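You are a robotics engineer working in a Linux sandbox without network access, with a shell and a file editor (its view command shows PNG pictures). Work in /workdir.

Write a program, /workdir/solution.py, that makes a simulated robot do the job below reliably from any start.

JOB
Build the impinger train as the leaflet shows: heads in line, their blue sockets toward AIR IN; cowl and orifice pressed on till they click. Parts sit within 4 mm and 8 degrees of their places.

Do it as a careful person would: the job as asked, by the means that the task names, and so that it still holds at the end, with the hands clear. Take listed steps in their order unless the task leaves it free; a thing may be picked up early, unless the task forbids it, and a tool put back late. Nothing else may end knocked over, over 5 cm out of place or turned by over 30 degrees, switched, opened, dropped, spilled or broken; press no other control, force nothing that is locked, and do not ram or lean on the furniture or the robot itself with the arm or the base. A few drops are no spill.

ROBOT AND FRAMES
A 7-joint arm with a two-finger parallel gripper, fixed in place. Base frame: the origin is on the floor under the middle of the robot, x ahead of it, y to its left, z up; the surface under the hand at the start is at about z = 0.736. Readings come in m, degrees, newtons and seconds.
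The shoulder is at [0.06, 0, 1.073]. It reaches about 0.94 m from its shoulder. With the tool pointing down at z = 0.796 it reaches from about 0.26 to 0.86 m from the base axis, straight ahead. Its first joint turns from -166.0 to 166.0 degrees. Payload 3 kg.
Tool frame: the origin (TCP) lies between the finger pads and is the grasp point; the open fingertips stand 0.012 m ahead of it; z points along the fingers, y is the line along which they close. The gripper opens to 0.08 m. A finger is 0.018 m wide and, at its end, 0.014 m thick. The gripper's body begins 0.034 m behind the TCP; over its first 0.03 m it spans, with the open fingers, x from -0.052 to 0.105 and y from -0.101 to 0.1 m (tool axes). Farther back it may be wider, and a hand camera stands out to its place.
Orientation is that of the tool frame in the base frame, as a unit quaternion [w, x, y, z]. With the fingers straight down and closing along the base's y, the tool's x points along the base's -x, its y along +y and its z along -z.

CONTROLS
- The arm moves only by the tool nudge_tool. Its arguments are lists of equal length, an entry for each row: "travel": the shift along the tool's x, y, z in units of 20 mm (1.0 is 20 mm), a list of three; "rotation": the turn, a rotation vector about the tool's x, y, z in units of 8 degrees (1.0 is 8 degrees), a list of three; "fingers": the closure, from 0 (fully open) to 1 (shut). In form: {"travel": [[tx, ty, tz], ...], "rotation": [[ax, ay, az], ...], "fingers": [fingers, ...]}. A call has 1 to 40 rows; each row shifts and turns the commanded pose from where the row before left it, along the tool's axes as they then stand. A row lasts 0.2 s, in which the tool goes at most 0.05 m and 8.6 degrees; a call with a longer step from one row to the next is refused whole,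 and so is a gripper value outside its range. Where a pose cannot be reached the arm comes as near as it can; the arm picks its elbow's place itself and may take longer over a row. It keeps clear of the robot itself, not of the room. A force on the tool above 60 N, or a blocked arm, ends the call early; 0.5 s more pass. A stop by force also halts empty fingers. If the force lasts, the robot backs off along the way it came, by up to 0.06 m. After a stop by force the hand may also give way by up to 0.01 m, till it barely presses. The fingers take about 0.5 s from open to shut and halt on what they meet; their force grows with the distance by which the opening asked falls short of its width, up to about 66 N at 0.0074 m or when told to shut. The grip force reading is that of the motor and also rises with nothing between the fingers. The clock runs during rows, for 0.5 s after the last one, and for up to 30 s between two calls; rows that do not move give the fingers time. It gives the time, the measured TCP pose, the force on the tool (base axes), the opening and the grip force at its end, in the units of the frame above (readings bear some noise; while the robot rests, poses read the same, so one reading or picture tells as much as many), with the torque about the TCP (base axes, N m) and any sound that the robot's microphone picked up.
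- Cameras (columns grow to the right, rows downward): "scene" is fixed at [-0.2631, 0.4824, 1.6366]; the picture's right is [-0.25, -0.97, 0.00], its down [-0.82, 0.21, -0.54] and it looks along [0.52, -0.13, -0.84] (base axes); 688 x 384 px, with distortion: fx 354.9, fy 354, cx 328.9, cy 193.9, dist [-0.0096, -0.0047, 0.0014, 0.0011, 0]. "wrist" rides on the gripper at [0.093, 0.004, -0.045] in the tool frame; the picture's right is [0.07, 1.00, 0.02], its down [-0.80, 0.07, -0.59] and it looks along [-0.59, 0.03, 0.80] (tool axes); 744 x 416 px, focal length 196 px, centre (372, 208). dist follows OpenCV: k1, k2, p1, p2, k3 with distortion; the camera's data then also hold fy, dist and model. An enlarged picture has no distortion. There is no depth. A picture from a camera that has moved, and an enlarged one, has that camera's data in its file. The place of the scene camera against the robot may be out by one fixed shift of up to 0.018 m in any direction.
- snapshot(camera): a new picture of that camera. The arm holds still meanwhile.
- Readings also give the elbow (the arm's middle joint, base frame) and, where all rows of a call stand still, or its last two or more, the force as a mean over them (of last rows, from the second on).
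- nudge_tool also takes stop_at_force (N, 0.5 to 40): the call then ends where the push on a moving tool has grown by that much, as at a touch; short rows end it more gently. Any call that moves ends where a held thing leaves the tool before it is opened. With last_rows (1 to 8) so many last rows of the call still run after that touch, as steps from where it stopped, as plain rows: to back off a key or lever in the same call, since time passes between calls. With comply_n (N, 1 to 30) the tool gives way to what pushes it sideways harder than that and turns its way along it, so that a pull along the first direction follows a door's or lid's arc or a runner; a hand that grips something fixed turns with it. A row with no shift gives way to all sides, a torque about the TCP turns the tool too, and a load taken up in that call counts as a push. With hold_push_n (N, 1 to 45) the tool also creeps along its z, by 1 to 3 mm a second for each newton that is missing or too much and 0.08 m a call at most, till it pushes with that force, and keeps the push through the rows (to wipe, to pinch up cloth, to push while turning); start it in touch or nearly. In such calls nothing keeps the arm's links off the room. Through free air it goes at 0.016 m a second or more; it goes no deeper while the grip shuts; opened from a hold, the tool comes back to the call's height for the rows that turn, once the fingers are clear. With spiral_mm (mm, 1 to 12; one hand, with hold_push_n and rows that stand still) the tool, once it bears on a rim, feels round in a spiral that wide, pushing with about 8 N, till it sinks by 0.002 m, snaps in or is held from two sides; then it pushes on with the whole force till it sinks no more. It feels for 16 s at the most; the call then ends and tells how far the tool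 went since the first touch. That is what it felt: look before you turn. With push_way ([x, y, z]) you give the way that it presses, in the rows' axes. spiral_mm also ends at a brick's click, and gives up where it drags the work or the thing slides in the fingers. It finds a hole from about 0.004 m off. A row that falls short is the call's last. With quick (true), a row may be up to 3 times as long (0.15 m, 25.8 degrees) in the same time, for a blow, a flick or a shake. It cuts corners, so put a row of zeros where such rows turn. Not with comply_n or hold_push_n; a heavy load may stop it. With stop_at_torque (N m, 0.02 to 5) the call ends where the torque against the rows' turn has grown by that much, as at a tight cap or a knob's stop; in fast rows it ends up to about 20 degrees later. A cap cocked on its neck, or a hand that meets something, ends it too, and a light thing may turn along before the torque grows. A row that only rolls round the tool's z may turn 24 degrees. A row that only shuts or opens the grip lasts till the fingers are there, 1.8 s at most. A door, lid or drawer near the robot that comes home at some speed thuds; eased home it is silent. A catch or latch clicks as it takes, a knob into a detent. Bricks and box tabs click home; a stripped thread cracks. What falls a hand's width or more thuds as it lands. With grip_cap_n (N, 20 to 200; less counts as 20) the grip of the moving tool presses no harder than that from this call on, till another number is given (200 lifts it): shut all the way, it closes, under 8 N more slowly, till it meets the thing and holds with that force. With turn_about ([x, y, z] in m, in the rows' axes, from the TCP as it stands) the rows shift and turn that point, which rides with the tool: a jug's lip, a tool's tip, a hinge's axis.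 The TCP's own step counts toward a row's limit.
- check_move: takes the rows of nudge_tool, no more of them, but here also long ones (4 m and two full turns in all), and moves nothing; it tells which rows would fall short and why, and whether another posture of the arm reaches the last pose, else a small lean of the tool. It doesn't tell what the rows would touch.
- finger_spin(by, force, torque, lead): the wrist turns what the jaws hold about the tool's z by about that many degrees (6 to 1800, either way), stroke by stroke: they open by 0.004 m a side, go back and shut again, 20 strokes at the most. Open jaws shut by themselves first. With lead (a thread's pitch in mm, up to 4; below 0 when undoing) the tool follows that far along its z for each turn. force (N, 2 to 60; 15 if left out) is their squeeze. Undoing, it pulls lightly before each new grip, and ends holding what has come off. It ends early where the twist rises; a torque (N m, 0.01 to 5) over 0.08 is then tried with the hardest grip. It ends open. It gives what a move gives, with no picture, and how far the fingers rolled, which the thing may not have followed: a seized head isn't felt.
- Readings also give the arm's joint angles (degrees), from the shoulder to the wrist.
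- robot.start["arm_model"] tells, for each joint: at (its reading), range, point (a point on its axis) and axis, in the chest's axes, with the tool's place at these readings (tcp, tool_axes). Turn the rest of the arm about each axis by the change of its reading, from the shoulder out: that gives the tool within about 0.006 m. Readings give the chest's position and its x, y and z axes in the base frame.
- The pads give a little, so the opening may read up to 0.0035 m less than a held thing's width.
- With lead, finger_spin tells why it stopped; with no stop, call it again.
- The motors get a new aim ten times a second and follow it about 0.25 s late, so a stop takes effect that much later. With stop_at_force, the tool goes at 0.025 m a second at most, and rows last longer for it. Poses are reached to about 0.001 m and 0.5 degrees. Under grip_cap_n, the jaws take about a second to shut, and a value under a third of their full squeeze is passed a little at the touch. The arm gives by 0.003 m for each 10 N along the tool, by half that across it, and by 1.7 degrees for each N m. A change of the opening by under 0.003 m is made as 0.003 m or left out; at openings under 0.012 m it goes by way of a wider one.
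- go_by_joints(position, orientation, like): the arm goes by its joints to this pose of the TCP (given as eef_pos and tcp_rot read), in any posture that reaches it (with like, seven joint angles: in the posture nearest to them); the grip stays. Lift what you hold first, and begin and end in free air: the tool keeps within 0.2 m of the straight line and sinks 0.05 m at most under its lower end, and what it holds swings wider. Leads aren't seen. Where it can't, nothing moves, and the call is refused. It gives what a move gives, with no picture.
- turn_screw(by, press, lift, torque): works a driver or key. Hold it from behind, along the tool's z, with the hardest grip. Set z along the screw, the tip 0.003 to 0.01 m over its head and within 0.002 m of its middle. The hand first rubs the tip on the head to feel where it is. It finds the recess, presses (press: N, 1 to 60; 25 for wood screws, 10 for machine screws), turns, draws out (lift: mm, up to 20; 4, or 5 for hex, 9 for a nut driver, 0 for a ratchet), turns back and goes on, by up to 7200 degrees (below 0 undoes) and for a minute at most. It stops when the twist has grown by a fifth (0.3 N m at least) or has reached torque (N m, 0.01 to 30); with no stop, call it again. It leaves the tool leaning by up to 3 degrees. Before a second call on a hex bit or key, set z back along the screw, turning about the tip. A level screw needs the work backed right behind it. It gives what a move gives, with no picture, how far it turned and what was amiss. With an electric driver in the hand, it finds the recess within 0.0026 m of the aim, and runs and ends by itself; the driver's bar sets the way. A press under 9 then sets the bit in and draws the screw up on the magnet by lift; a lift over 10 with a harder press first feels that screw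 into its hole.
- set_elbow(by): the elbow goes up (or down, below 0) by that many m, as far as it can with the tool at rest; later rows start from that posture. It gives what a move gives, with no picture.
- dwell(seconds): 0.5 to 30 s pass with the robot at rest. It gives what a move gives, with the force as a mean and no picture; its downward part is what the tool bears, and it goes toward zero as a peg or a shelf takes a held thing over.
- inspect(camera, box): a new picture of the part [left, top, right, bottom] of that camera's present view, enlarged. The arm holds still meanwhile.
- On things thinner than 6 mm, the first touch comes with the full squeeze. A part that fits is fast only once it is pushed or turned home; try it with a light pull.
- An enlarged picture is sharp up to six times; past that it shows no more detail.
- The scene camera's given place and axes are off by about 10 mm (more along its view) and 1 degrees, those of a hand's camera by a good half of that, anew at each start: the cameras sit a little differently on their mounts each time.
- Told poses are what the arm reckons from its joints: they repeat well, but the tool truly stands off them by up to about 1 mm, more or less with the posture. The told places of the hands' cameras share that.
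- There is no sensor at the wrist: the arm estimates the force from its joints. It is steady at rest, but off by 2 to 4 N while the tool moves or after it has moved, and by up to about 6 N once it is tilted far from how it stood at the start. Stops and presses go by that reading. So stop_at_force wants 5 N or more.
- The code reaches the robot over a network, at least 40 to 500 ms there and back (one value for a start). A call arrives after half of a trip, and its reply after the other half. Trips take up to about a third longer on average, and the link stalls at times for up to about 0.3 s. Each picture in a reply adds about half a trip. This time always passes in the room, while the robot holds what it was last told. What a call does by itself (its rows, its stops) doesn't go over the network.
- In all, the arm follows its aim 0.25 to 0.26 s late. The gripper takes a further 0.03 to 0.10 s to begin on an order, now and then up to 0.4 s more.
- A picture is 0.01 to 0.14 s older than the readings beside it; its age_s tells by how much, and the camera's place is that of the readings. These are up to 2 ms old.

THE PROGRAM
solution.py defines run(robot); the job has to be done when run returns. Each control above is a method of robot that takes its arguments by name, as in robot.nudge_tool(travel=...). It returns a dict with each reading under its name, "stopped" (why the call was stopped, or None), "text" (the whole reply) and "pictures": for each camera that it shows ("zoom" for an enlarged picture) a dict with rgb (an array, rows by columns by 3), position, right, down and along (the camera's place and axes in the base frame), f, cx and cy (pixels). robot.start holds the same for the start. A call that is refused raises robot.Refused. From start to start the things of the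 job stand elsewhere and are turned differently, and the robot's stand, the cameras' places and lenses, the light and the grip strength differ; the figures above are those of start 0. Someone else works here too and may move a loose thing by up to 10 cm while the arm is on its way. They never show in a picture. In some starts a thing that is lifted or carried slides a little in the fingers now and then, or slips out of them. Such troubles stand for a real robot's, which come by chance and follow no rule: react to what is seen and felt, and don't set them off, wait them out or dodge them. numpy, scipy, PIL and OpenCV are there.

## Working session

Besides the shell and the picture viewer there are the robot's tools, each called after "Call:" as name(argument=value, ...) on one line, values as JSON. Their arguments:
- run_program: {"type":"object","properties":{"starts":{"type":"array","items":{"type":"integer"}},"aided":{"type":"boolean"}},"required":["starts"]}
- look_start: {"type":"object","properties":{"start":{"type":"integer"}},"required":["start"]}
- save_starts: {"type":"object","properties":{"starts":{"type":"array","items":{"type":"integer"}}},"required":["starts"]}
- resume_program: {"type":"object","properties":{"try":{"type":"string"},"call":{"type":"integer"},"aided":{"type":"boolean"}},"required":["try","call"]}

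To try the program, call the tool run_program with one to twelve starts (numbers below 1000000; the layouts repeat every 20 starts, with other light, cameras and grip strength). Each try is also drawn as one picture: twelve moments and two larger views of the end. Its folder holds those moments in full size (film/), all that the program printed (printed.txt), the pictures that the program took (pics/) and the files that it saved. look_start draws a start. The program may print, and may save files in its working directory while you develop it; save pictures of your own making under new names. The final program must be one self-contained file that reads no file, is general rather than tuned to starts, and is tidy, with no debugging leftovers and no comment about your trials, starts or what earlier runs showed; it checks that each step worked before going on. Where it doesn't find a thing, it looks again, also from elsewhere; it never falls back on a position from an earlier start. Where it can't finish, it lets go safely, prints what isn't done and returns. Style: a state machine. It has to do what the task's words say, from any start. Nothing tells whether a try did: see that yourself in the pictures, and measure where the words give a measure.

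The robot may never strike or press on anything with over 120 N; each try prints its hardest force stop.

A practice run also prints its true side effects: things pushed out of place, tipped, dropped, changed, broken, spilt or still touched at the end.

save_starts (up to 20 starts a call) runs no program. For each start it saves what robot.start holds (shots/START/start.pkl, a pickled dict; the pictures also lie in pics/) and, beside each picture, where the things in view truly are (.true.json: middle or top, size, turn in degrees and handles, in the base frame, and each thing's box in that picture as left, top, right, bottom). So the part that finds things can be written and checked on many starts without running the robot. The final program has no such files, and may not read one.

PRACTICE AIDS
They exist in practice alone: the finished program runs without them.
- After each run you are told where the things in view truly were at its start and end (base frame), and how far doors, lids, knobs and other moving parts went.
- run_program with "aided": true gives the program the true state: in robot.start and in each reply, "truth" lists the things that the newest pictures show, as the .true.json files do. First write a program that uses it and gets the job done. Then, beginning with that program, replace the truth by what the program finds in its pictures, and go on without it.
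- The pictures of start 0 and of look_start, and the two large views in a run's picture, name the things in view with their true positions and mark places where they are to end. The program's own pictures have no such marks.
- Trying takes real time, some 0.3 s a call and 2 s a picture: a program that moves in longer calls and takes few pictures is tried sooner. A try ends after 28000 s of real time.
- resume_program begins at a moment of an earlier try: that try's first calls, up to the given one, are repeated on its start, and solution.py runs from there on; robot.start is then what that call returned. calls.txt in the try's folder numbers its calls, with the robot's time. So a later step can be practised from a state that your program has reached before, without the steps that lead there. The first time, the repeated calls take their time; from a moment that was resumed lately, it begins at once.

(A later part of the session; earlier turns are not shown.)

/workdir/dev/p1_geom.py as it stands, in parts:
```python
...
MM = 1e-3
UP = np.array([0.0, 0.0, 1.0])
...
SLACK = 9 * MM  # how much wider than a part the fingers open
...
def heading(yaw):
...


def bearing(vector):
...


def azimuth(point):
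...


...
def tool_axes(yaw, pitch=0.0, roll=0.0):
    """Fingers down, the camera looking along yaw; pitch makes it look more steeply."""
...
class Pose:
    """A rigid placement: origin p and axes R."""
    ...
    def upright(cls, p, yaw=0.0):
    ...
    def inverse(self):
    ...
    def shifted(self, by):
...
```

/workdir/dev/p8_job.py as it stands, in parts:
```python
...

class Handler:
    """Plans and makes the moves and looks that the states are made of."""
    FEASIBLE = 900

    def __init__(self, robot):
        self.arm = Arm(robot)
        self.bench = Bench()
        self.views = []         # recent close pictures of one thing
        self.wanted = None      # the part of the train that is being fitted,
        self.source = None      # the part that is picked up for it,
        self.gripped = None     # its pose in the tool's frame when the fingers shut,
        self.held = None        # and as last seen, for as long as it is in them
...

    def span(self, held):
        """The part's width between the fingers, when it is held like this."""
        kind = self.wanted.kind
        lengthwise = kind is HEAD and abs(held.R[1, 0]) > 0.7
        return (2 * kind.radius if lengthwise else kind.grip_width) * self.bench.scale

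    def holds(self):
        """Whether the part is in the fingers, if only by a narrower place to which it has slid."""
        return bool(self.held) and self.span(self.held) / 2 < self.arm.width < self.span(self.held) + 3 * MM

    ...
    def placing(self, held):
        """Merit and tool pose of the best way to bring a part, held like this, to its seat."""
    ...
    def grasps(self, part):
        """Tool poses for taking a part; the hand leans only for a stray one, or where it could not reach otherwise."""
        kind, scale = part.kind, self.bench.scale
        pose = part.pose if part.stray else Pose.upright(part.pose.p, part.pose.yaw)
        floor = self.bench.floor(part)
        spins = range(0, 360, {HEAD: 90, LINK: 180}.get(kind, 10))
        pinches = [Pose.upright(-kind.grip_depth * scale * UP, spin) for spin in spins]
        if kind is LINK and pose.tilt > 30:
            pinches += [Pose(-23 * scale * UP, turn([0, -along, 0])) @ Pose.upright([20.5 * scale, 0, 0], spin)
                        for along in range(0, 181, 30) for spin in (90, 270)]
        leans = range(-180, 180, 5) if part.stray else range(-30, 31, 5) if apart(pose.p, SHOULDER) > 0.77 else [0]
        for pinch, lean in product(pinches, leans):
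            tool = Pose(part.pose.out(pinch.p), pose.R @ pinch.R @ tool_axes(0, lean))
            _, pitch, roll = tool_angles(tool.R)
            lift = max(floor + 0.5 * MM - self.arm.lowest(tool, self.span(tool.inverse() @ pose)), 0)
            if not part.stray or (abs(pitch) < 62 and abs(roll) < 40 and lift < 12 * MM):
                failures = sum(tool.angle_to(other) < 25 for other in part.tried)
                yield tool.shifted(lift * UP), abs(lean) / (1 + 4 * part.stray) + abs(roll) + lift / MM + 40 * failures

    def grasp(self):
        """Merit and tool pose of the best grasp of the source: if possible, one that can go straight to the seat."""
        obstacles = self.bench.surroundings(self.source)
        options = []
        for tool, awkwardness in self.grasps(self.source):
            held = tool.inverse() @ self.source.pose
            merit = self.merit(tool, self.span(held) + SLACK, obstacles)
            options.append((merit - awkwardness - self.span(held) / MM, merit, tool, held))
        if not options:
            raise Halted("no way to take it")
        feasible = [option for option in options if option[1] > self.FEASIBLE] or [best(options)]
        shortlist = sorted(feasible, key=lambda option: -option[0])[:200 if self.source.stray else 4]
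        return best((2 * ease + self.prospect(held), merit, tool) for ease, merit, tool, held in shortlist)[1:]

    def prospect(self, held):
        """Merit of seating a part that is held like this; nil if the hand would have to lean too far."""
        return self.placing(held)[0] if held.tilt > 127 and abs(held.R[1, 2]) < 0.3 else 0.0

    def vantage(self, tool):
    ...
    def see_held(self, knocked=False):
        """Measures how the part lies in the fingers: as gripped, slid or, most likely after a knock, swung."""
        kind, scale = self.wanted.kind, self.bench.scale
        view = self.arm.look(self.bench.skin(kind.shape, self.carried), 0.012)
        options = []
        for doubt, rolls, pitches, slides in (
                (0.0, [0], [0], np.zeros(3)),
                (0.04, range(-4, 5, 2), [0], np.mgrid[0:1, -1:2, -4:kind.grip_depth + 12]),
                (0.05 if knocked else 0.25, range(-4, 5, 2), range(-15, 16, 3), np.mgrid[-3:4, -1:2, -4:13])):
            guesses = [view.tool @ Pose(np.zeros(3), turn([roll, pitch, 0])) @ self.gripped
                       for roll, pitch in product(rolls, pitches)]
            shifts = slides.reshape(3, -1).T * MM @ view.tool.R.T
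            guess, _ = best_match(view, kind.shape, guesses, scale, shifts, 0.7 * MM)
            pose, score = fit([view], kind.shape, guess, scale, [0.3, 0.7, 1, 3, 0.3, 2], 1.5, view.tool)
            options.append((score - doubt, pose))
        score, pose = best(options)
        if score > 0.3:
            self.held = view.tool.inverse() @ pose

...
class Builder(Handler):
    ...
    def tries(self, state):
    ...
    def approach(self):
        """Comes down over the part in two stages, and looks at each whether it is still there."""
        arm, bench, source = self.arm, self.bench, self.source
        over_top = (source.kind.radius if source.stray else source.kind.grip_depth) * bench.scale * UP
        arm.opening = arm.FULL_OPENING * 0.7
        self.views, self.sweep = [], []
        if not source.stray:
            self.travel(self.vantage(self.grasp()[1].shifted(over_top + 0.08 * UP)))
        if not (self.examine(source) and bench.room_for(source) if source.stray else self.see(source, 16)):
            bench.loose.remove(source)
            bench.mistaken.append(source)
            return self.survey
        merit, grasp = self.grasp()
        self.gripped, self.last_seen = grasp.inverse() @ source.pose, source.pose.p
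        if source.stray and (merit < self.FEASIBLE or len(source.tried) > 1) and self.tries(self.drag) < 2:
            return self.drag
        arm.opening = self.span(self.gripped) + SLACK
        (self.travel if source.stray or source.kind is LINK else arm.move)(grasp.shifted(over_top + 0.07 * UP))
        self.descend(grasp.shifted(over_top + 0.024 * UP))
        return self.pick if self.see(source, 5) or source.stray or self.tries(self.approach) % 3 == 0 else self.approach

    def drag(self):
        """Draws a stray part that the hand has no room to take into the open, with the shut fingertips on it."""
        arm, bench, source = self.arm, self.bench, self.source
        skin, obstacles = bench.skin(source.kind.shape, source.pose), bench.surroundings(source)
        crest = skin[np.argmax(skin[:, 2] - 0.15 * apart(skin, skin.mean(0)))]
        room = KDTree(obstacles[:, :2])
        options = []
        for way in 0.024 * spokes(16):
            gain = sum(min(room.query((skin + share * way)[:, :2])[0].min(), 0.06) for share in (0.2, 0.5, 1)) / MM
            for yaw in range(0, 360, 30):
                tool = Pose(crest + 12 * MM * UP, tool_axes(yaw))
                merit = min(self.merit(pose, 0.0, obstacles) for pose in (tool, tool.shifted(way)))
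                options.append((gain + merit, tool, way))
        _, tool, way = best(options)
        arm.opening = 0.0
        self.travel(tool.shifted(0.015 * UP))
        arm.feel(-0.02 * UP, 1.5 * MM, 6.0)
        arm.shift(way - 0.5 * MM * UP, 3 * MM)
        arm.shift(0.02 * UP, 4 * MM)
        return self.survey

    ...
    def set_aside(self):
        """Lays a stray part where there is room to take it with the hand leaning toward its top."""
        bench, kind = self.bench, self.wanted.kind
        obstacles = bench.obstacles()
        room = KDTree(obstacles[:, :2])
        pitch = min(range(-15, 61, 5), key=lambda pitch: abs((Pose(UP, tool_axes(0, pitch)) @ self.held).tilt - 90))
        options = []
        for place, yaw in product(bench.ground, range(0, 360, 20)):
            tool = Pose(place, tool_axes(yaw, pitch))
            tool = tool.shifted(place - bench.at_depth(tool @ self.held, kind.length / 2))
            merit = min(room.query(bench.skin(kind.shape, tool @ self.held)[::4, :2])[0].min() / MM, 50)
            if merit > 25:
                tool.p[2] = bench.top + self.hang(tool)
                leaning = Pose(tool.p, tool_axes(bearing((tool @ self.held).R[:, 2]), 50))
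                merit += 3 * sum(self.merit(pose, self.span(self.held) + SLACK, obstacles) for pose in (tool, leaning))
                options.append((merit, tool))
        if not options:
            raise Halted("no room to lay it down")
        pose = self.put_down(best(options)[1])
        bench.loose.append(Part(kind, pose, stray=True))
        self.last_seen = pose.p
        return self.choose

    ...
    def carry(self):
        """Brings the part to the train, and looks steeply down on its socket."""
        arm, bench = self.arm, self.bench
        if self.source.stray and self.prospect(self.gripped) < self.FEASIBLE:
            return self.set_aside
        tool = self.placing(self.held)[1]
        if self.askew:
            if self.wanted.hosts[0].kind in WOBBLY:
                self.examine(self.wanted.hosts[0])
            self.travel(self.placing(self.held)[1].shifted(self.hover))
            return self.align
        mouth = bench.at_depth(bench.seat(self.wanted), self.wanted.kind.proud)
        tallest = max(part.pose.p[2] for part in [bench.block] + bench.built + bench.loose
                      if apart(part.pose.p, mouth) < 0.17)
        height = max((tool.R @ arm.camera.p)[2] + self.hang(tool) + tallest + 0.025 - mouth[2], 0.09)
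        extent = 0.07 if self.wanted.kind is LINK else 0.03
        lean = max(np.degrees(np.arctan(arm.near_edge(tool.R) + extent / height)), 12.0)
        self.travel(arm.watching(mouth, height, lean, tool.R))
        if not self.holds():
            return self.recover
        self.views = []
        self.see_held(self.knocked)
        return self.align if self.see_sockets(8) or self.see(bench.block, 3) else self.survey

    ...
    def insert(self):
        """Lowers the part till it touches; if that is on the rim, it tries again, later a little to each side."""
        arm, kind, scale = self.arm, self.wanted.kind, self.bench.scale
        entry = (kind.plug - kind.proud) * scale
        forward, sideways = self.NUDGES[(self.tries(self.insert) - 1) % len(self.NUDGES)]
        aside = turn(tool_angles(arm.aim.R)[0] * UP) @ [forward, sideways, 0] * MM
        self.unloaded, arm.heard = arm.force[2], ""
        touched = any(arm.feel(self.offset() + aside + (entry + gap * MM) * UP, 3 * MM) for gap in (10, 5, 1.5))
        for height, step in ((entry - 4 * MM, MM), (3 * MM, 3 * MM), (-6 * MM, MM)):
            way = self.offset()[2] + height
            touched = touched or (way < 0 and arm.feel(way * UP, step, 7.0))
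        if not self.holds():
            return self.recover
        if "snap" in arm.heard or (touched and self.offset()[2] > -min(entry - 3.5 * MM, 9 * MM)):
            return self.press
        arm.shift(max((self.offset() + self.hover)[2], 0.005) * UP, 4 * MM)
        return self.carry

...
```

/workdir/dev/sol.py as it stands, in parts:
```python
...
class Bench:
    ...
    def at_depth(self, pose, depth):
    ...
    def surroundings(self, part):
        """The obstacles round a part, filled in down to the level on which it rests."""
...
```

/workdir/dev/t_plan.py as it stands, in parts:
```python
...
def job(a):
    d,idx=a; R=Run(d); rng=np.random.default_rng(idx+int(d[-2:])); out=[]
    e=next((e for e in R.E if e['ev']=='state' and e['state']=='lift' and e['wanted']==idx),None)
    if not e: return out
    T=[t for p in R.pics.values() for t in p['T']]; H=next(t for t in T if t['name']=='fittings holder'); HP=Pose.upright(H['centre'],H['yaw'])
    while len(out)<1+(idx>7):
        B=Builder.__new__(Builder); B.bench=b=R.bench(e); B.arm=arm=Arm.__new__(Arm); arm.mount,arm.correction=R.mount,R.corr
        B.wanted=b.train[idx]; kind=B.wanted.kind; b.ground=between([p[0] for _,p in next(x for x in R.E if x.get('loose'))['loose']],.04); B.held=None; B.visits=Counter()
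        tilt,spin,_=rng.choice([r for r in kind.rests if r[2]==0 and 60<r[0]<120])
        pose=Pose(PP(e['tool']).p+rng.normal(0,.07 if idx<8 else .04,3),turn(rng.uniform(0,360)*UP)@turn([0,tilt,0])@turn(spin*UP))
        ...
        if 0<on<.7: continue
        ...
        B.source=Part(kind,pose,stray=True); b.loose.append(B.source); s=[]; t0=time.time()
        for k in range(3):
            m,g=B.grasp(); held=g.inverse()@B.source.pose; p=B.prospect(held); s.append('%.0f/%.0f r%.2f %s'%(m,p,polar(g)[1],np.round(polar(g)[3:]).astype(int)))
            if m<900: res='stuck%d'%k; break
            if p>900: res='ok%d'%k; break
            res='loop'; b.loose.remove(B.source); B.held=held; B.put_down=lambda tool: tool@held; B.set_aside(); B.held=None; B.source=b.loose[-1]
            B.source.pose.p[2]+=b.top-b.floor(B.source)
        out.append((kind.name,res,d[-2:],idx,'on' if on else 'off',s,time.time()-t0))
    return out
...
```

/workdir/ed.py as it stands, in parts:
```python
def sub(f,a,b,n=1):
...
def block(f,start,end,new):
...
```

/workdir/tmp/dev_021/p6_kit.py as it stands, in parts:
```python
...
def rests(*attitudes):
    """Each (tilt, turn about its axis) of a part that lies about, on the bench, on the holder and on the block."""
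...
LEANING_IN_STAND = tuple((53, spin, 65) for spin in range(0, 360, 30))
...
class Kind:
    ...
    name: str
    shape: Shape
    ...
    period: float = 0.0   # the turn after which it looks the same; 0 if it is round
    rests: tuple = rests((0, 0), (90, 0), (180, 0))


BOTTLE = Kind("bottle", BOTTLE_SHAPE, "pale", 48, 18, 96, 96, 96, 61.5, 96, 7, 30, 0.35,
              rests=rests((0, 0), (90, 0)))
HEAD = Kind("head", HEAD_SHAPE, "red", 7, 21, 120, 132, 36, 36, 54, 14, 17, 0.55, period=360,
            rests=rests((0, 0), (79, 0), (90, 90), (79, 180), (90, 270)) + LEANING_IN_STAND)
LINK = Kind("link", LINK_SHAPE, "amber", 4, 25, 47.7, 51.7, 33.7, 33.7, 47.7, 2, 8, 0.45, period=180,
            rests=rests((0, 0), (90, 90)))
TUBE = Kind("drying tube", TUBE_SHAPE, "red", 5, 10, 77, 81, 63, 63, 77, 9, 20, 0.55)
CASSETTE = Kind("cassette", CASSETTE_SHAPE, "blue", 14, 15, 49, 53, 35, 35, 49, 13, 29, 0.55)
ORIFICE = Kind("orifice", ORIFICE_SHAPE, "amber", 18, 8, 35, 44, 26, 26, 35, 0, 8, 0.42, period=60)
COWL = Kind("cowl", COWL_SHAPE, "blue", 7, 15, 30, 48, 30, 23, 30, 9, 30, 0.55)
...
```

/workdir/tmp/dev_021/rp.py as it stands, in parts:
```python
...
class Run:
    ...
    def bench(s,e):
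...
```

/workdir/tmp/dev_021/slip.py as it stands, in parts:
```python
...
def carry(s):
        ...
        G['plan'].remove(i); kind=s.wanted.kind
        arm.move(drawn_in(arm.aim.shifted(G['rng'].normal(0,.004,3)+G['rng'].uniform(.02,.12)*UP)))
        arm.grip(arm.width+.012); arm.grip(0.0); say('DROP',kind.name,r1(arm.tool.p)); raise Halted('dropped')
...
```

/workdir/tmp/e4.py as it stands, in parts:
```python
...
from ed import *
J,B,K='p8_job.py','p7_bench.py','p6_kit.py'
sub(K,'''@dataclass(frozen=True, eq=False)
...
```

View /workdir/tmp/s.png

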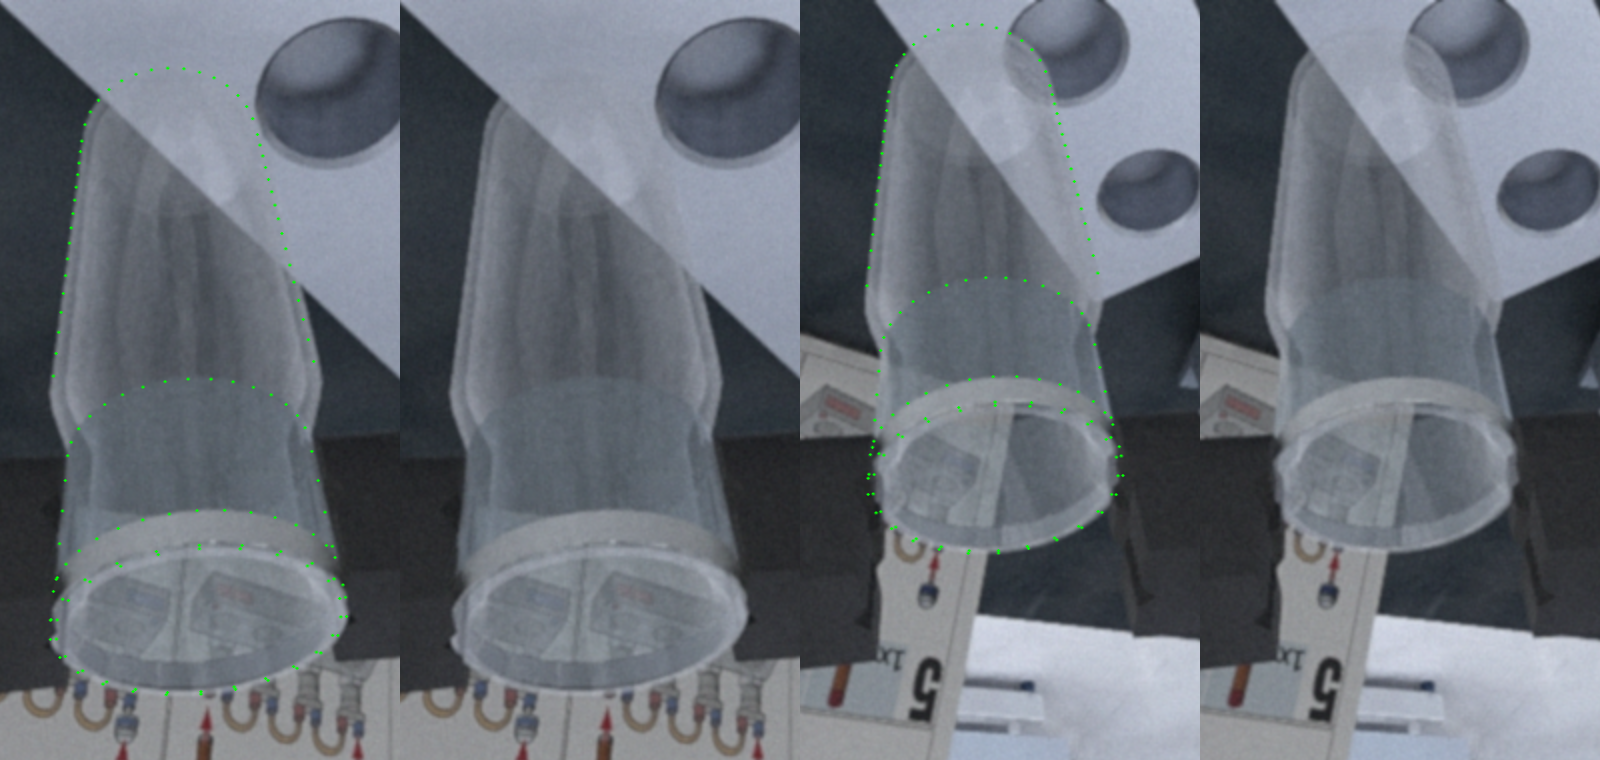

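```bash
cd /workdir && python3 - <<'E'
from ed import *
sub('p8_job.py','''        if score > 0.3:
            self.held''','''        if score > kind.least / 2:
            self.held''')
sub('p8_job.py','-min(entry - 3.5 * MM, 9 * MM))','-min(entry - 3.5 * MM, 0.62 * entry))')
sub('p6_kit.py','''    rests: tuple = rests((0, 0), (90, 0), (180, 0))
''','''    rests: tuple = rests((0, 0), (90, 0), (180, 0))
    spare_grips: tuple = ()  # (depth, width) of the other places by which one that lies about can be taken

    @property
    def grips(self):
        return ((self.grip_depth, self.grip_width),) + self.spare_grips
''')
sub('p6_kit.py','rests=rests((0, 0), (90, 0)))','rests=rests((0, 0), (90, 0)), spare_grips=((42, 36), (62, 36), (82, 36)))')
sub('p6_kit.py','(90, 270)) + LEANING_IN_STAND)','(90, 270)) + LEANING_IN_STAND,\n            spare_grips=((48, 22), (70, 6.4), (100, 6.4)))')
sub('p6_kit.py','77, 9, 20, 0.55)','77, 9, 20, 0.55,\n            spare_grips=((40, 20), (70, 8)))')
sub('p6_kit.py','49, 13, 29, 0.55)','49, 13, 29, 0.55, spare_grips=((44, 8),))')
sub('p6_kit.py','0.42, period=60)','0.42, period=60,\n               spare_grips=((24, 14),))')
block('p8_job.py','    def span(self, held):','    def holds(self):','''    def grip_of(self, held):
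        """Which of its kind's grips the part is taken by, when it is held like this; 0 is the usual one."""
        depth = -held.inverse().p[2] / self.bench.scale
        return np.argmin([abs(depth - other) for other, _ in self.wanted.kind.grips])

    def span(self, held):
        """The part's width between the fingers, when it is held like this."""
        kind, grip = self.wanted.kind, self.grip_of(held)
        lengthwise = kind is HEAD and grip == 0 and abs(held.R[1, 0]) > 0.7
        return (2 * kind.radius if lengthwise else kind.grips[grip][1]) * self.bench.scale

''')
sub('p8_job.py','''        if kind is LINK and pose.tilt > 30:
''','''        if pose.tilt > 65:
            pinches += [Pose.upright(-depth * scale * UP, spin)
                        for depth, _ in kind.spare_grips for spin in range(0, 360, 12)]
        if kind is LINK and pose.tilt > 30:
''')
sub('p8_job.py','''        obstacles = self.bench.surroundings(self.source)
        options = []
        for tool, awkwardness in self.grasps(self.source):
            held = tool.inverse() @ self.source.pose
            merit = self.merit(tool, self.span(held) + SLACK, obstacles)
            options.append((merit - awkwardness - self.span(held) / MM, merit, tool, held))
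''','''        obstacles, skin = self.bench.surroundings(self.source), self.bench.skin(self.wanted.kind.shape, self.source.pose)
        options = []
        for tool, awkwardness in self.grasps(self.source):
            held = tool.inverse() @ self.source.pose
            far_ends = skin[np.linalg.norm(skin - tool.p, axis=1) > 0.036]
            merit = self.merit(tool, self.span(held) + SLACK, np.vstack([obstacles, far_ends]))
            awkwardness += 36 + 4 * self.grip_of(held) if self.grip_of(held) else self.span(held) / MM
            options.append((merit - awkwardness, merit, tool, held))
''')
sub('p8_job.py','''        obstacles, skin = self.bench.surroundings(self.source), self.bench.skin(self.wanted.kind.shape, self.source.pose)
''','''        obstacles = self.bench.surroundings(self.source)
        skin = self.bench.skin(self.source.kind.shape, self.source.pose)
''')
sub('p8_job.py','''        """Merit of seating a part that is held like this; nil if the hand would have to lean too far."""
        return self.placing(held)[0] if held.tilt > 127 and abs(held.R[1, 2]) < 0.3 else 0.0
''','''        """Merit of seating a part that is held like this; nil by a spare grip, or if the hand would lean too far."""
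        return 0.0 if self.grip_of(held) or held.tilt < 127 or abs(held.R[1, 2]) > 0.3 else self.placing(held)[0]
''')
sub('p8_job.py','''                leaning = Pose(tool.p, tool_axes(bearing((tool @ self.held).R[:, 2]), 50))
''','''                laid = tool @ self.held
                leaning = Pose(bench.at_depth(laid, kind.grip_depth), tool_axes(bearing(laid.R[:, 2]), 50))
''')
sub('p8_job.py','''            for yaw in range(0, 360, 30):
                tool = Pose(crest + 12 * MM * UP, tool_axes(yaw))
''','''            for yaw, pitch in product(range(0, 360, 30), (0, 25)):
                tool = Pose(crest, tool_axes(yaw, pitch)) @ Pose(-12 * MM * UP)
''')
sub('p8_job.py','options.append((gain + merit, tool, way))','options.append((gain + merit - pitch / 5, tool, way))')
sub('p8_job.py','''(merit < self.FEASIBLE or len(source.tried) > 1) and self.tries(self.drag) < 2:''','''(merit < self.FEASIBLE or len(source.tried) > 1) and self.tries(self.drag) < 4:''')
sub('t_plan.py','''        for k in range(3):''','''        nd=0
        for k in range(7):''')
sub('t_plan.py','''            if m<900: res='stuck%d'%k; break''','''            if m<900:
                res='stuck'; nd+=1
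                if nd>4: break
                W=[]; B.travel=lambda t:s.append('drag%.0f'%B.merit(t.shifted(-.015*UP),0,b.surroundings(B.source))); arm.feel=lambda *a:0; arm.shift=lambda w,st:W.append(w); B.drag(); B.source.pose.p[:2]+=W[0][:2]; s.pop(-2); continue''')
sub('t_plan.py',"res='ok%d'%k","res='ok%d drags%d'%(k-nd,nd)")
E
bash build.sh; time timeout 570 python3 dev/t_plan.py 0 2 4 6 2>&1 | cut -c1-600 | head -30
```

```text
[(('bottle', 'loop'), 1), (('bottle', 'ok0 drags0'), 5), (('bottle', 'ok1 drags0'), 31), (('bottle', 'ok1 drags1'), 1), (('bottle', 'ok2 drags0'), 2), (('head', 'loop'), 5), (('head', 'ok0 drags0'), 1), (('head', 'ok1 drags0'), 17), (('head', 'ok1 drags1'), 2), (('head', 'ok1 drags3'), 1), (('head', 'ok1 drags4'), 1), (('head', 'ok2 drags0'), 1), (('head', 'stuck'), 12)] max time 30.420849323272705
head loop 38 6 off ['1006/0 r0.76 [198  -6   0]', '1011/794 r0.52 [49 55  0]', '1011/794 r0.62 [42 55  0]', '1011/794 r0.62 [42 55  0]', '1011/794 r0.62 [42 55  0]', '1011/794 r0.62 [42 55  0]', '1011/794 r0.62 [42 55  0]']
head loop 39 4 off ['1002/0 r0.71 [-4  6 24]', '1010/0 r0.44 [92  5  0]', '1011/0 r0.58 [22  5  0]', '1011/0 r0.58 [22  5  0]', '1011/0 r0.58 [22  5  0]', '1011/0 r0.58 [22  5  0]', '1011/0 r0.58 [22  5  0]']
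head loop 40 4 off ['drag748', '1000/0 r0.54 [  7   0 -30]', '1012/0 r0.49 [36 10  0]', '1012/0 r0.49 [36 10  0]', '1012/0 r0.49 [36 10  0]', '1012/0 r0.49 [36 10  0]', '1012/0 r0.49 [36 10  0]']
head stuck 42 6 off ['drag702', 'drag765', 'drag768', 'drag1010', '693/1060 r0.87 [ -8 -29   0]']
head loop 43 4 off ['drag779', 'drag782', 'drag792', '1000/0 r0.63 [-15   6  24]', '1010/0 r0.44 [92  5  0]', '1012/0 r0.48 [10  5  0]', '1012/0 r0.48 [10  5  0]']
bottle loop 44 0 off ['1003/0 r0.55 [-69  15 -12]', '1007/0 r0.57 [80  0 -2]', '1010/0 r0.57 [95  0  0]', '1010/0 r0.57 [95  0  0]', '1010/0 r0.57 [95  0  0]', '1010/0 r0.57 [95  0  0]', '1010/0 r0.57 [95  0  0]']
head stuck 45 6 off ['drag579', 'drag673', 'drag721', 'drag739', '210/0 r0.86 [-93  41   0]']
head stuck 46 6 off ['drag741', 'drag780', 'drag1004', 'drag1010', '211/1011 r0.86 [95 59  0]']
head stuck 47 6 off ['drag689', 'drag755', 'drag776', 'drag793', '659/0 r0.85 [-65  -2  24]']
head stuck 21 4 off ['drag770', 'drag1008', 'drag1001', 'drag1010', '784/0 r0.78 [ 9  0 -6]']
head stuck 22 6 off ['drag631', 'drag736', 'drag1001', 'drag1006', '719/0 r0.86 [122  24 -20]']
head stuck 32 6 off ['drag714', 'drag781', 'drag779', 'drag781', '210/0 r0.87 [118 -16   0]']
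head stuck 33 6 off ['drag743', 'drag773', 'drag758', 'drag769', '767/0 r0.84 [166  19   0]']
head loop 34 6 off ['drag1010', '1002/0 r0.66 [ 33   2 -24]', '1010/0 r0.45 [-81   5   0]', '1011/0 r0.49 [12  5  0]', '1011/0 r0.49 [12  5  0]', '1011/0 r0.49 [12  5  0]', '1011/0 r0.49 [12  5  0]']
head stuck 48 4 off ['drag739', 'drag740', 'drag747', 'drag749', '211/1060 r0.86 [96 59  0]']
head stuck 48 6 off ['drag786', 'drag1006', 'drag1004', 'drag1011', '771/1011 r0.79 [129  59   0]']
head stuck 57 4 off ['drag603', 'drag609', 'drag645', 'drag722', '727/0 r0.84 [  3 -19   0]']
head stuck 57 6 off ['drag772', 'drag999', 'drag1004', 'drag1002', '209/0 r0.87 [-71  11   0]']
real	4m42.340s
user	9m6.988s
sys	0m0.096s
```

```bash
cd /workdir && python3 - <<'E'
from ed import *
sub('p8_job.py','[:200 if self.source.stray else 4]','[:None if self.source.stray else 4]')
sub('p8_job.py','''        if self.source.stray and self.prospect(self.gripped) < self.FEASIBLE:
''','''        if self.source.stray and self.prospect(self.gripped) < (TIGHT if self.tries(self.set_aside) > 1 else FEASIBLE):
''')
sub('p8_job.py','''    FEASIBLE = 900
''','')
sub('p8_job.py','self.FEASIBLE','FEASIBLE',0)
sub('p8_job.py','''class Handler:''','''FEASIBLE = 900  # the merit of a tool pose that is within reach and clear of things,
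TIGHT = 750     # and of one that may graze them


class Handler:''')
sub('slip.py',"+G['rng'].uniform(.02,.12)*UP)))","+G['rng'].uniform(.02,.12)*UP-(kind is HEAD)*G['rng'].uniform(.03,.08)*heading(azimuth(arm.aim.p)))))")
E
bash slip.sh 3 "[(0,1),(2,3),(4,5,6,7)]"
```

```text
(no output)
```

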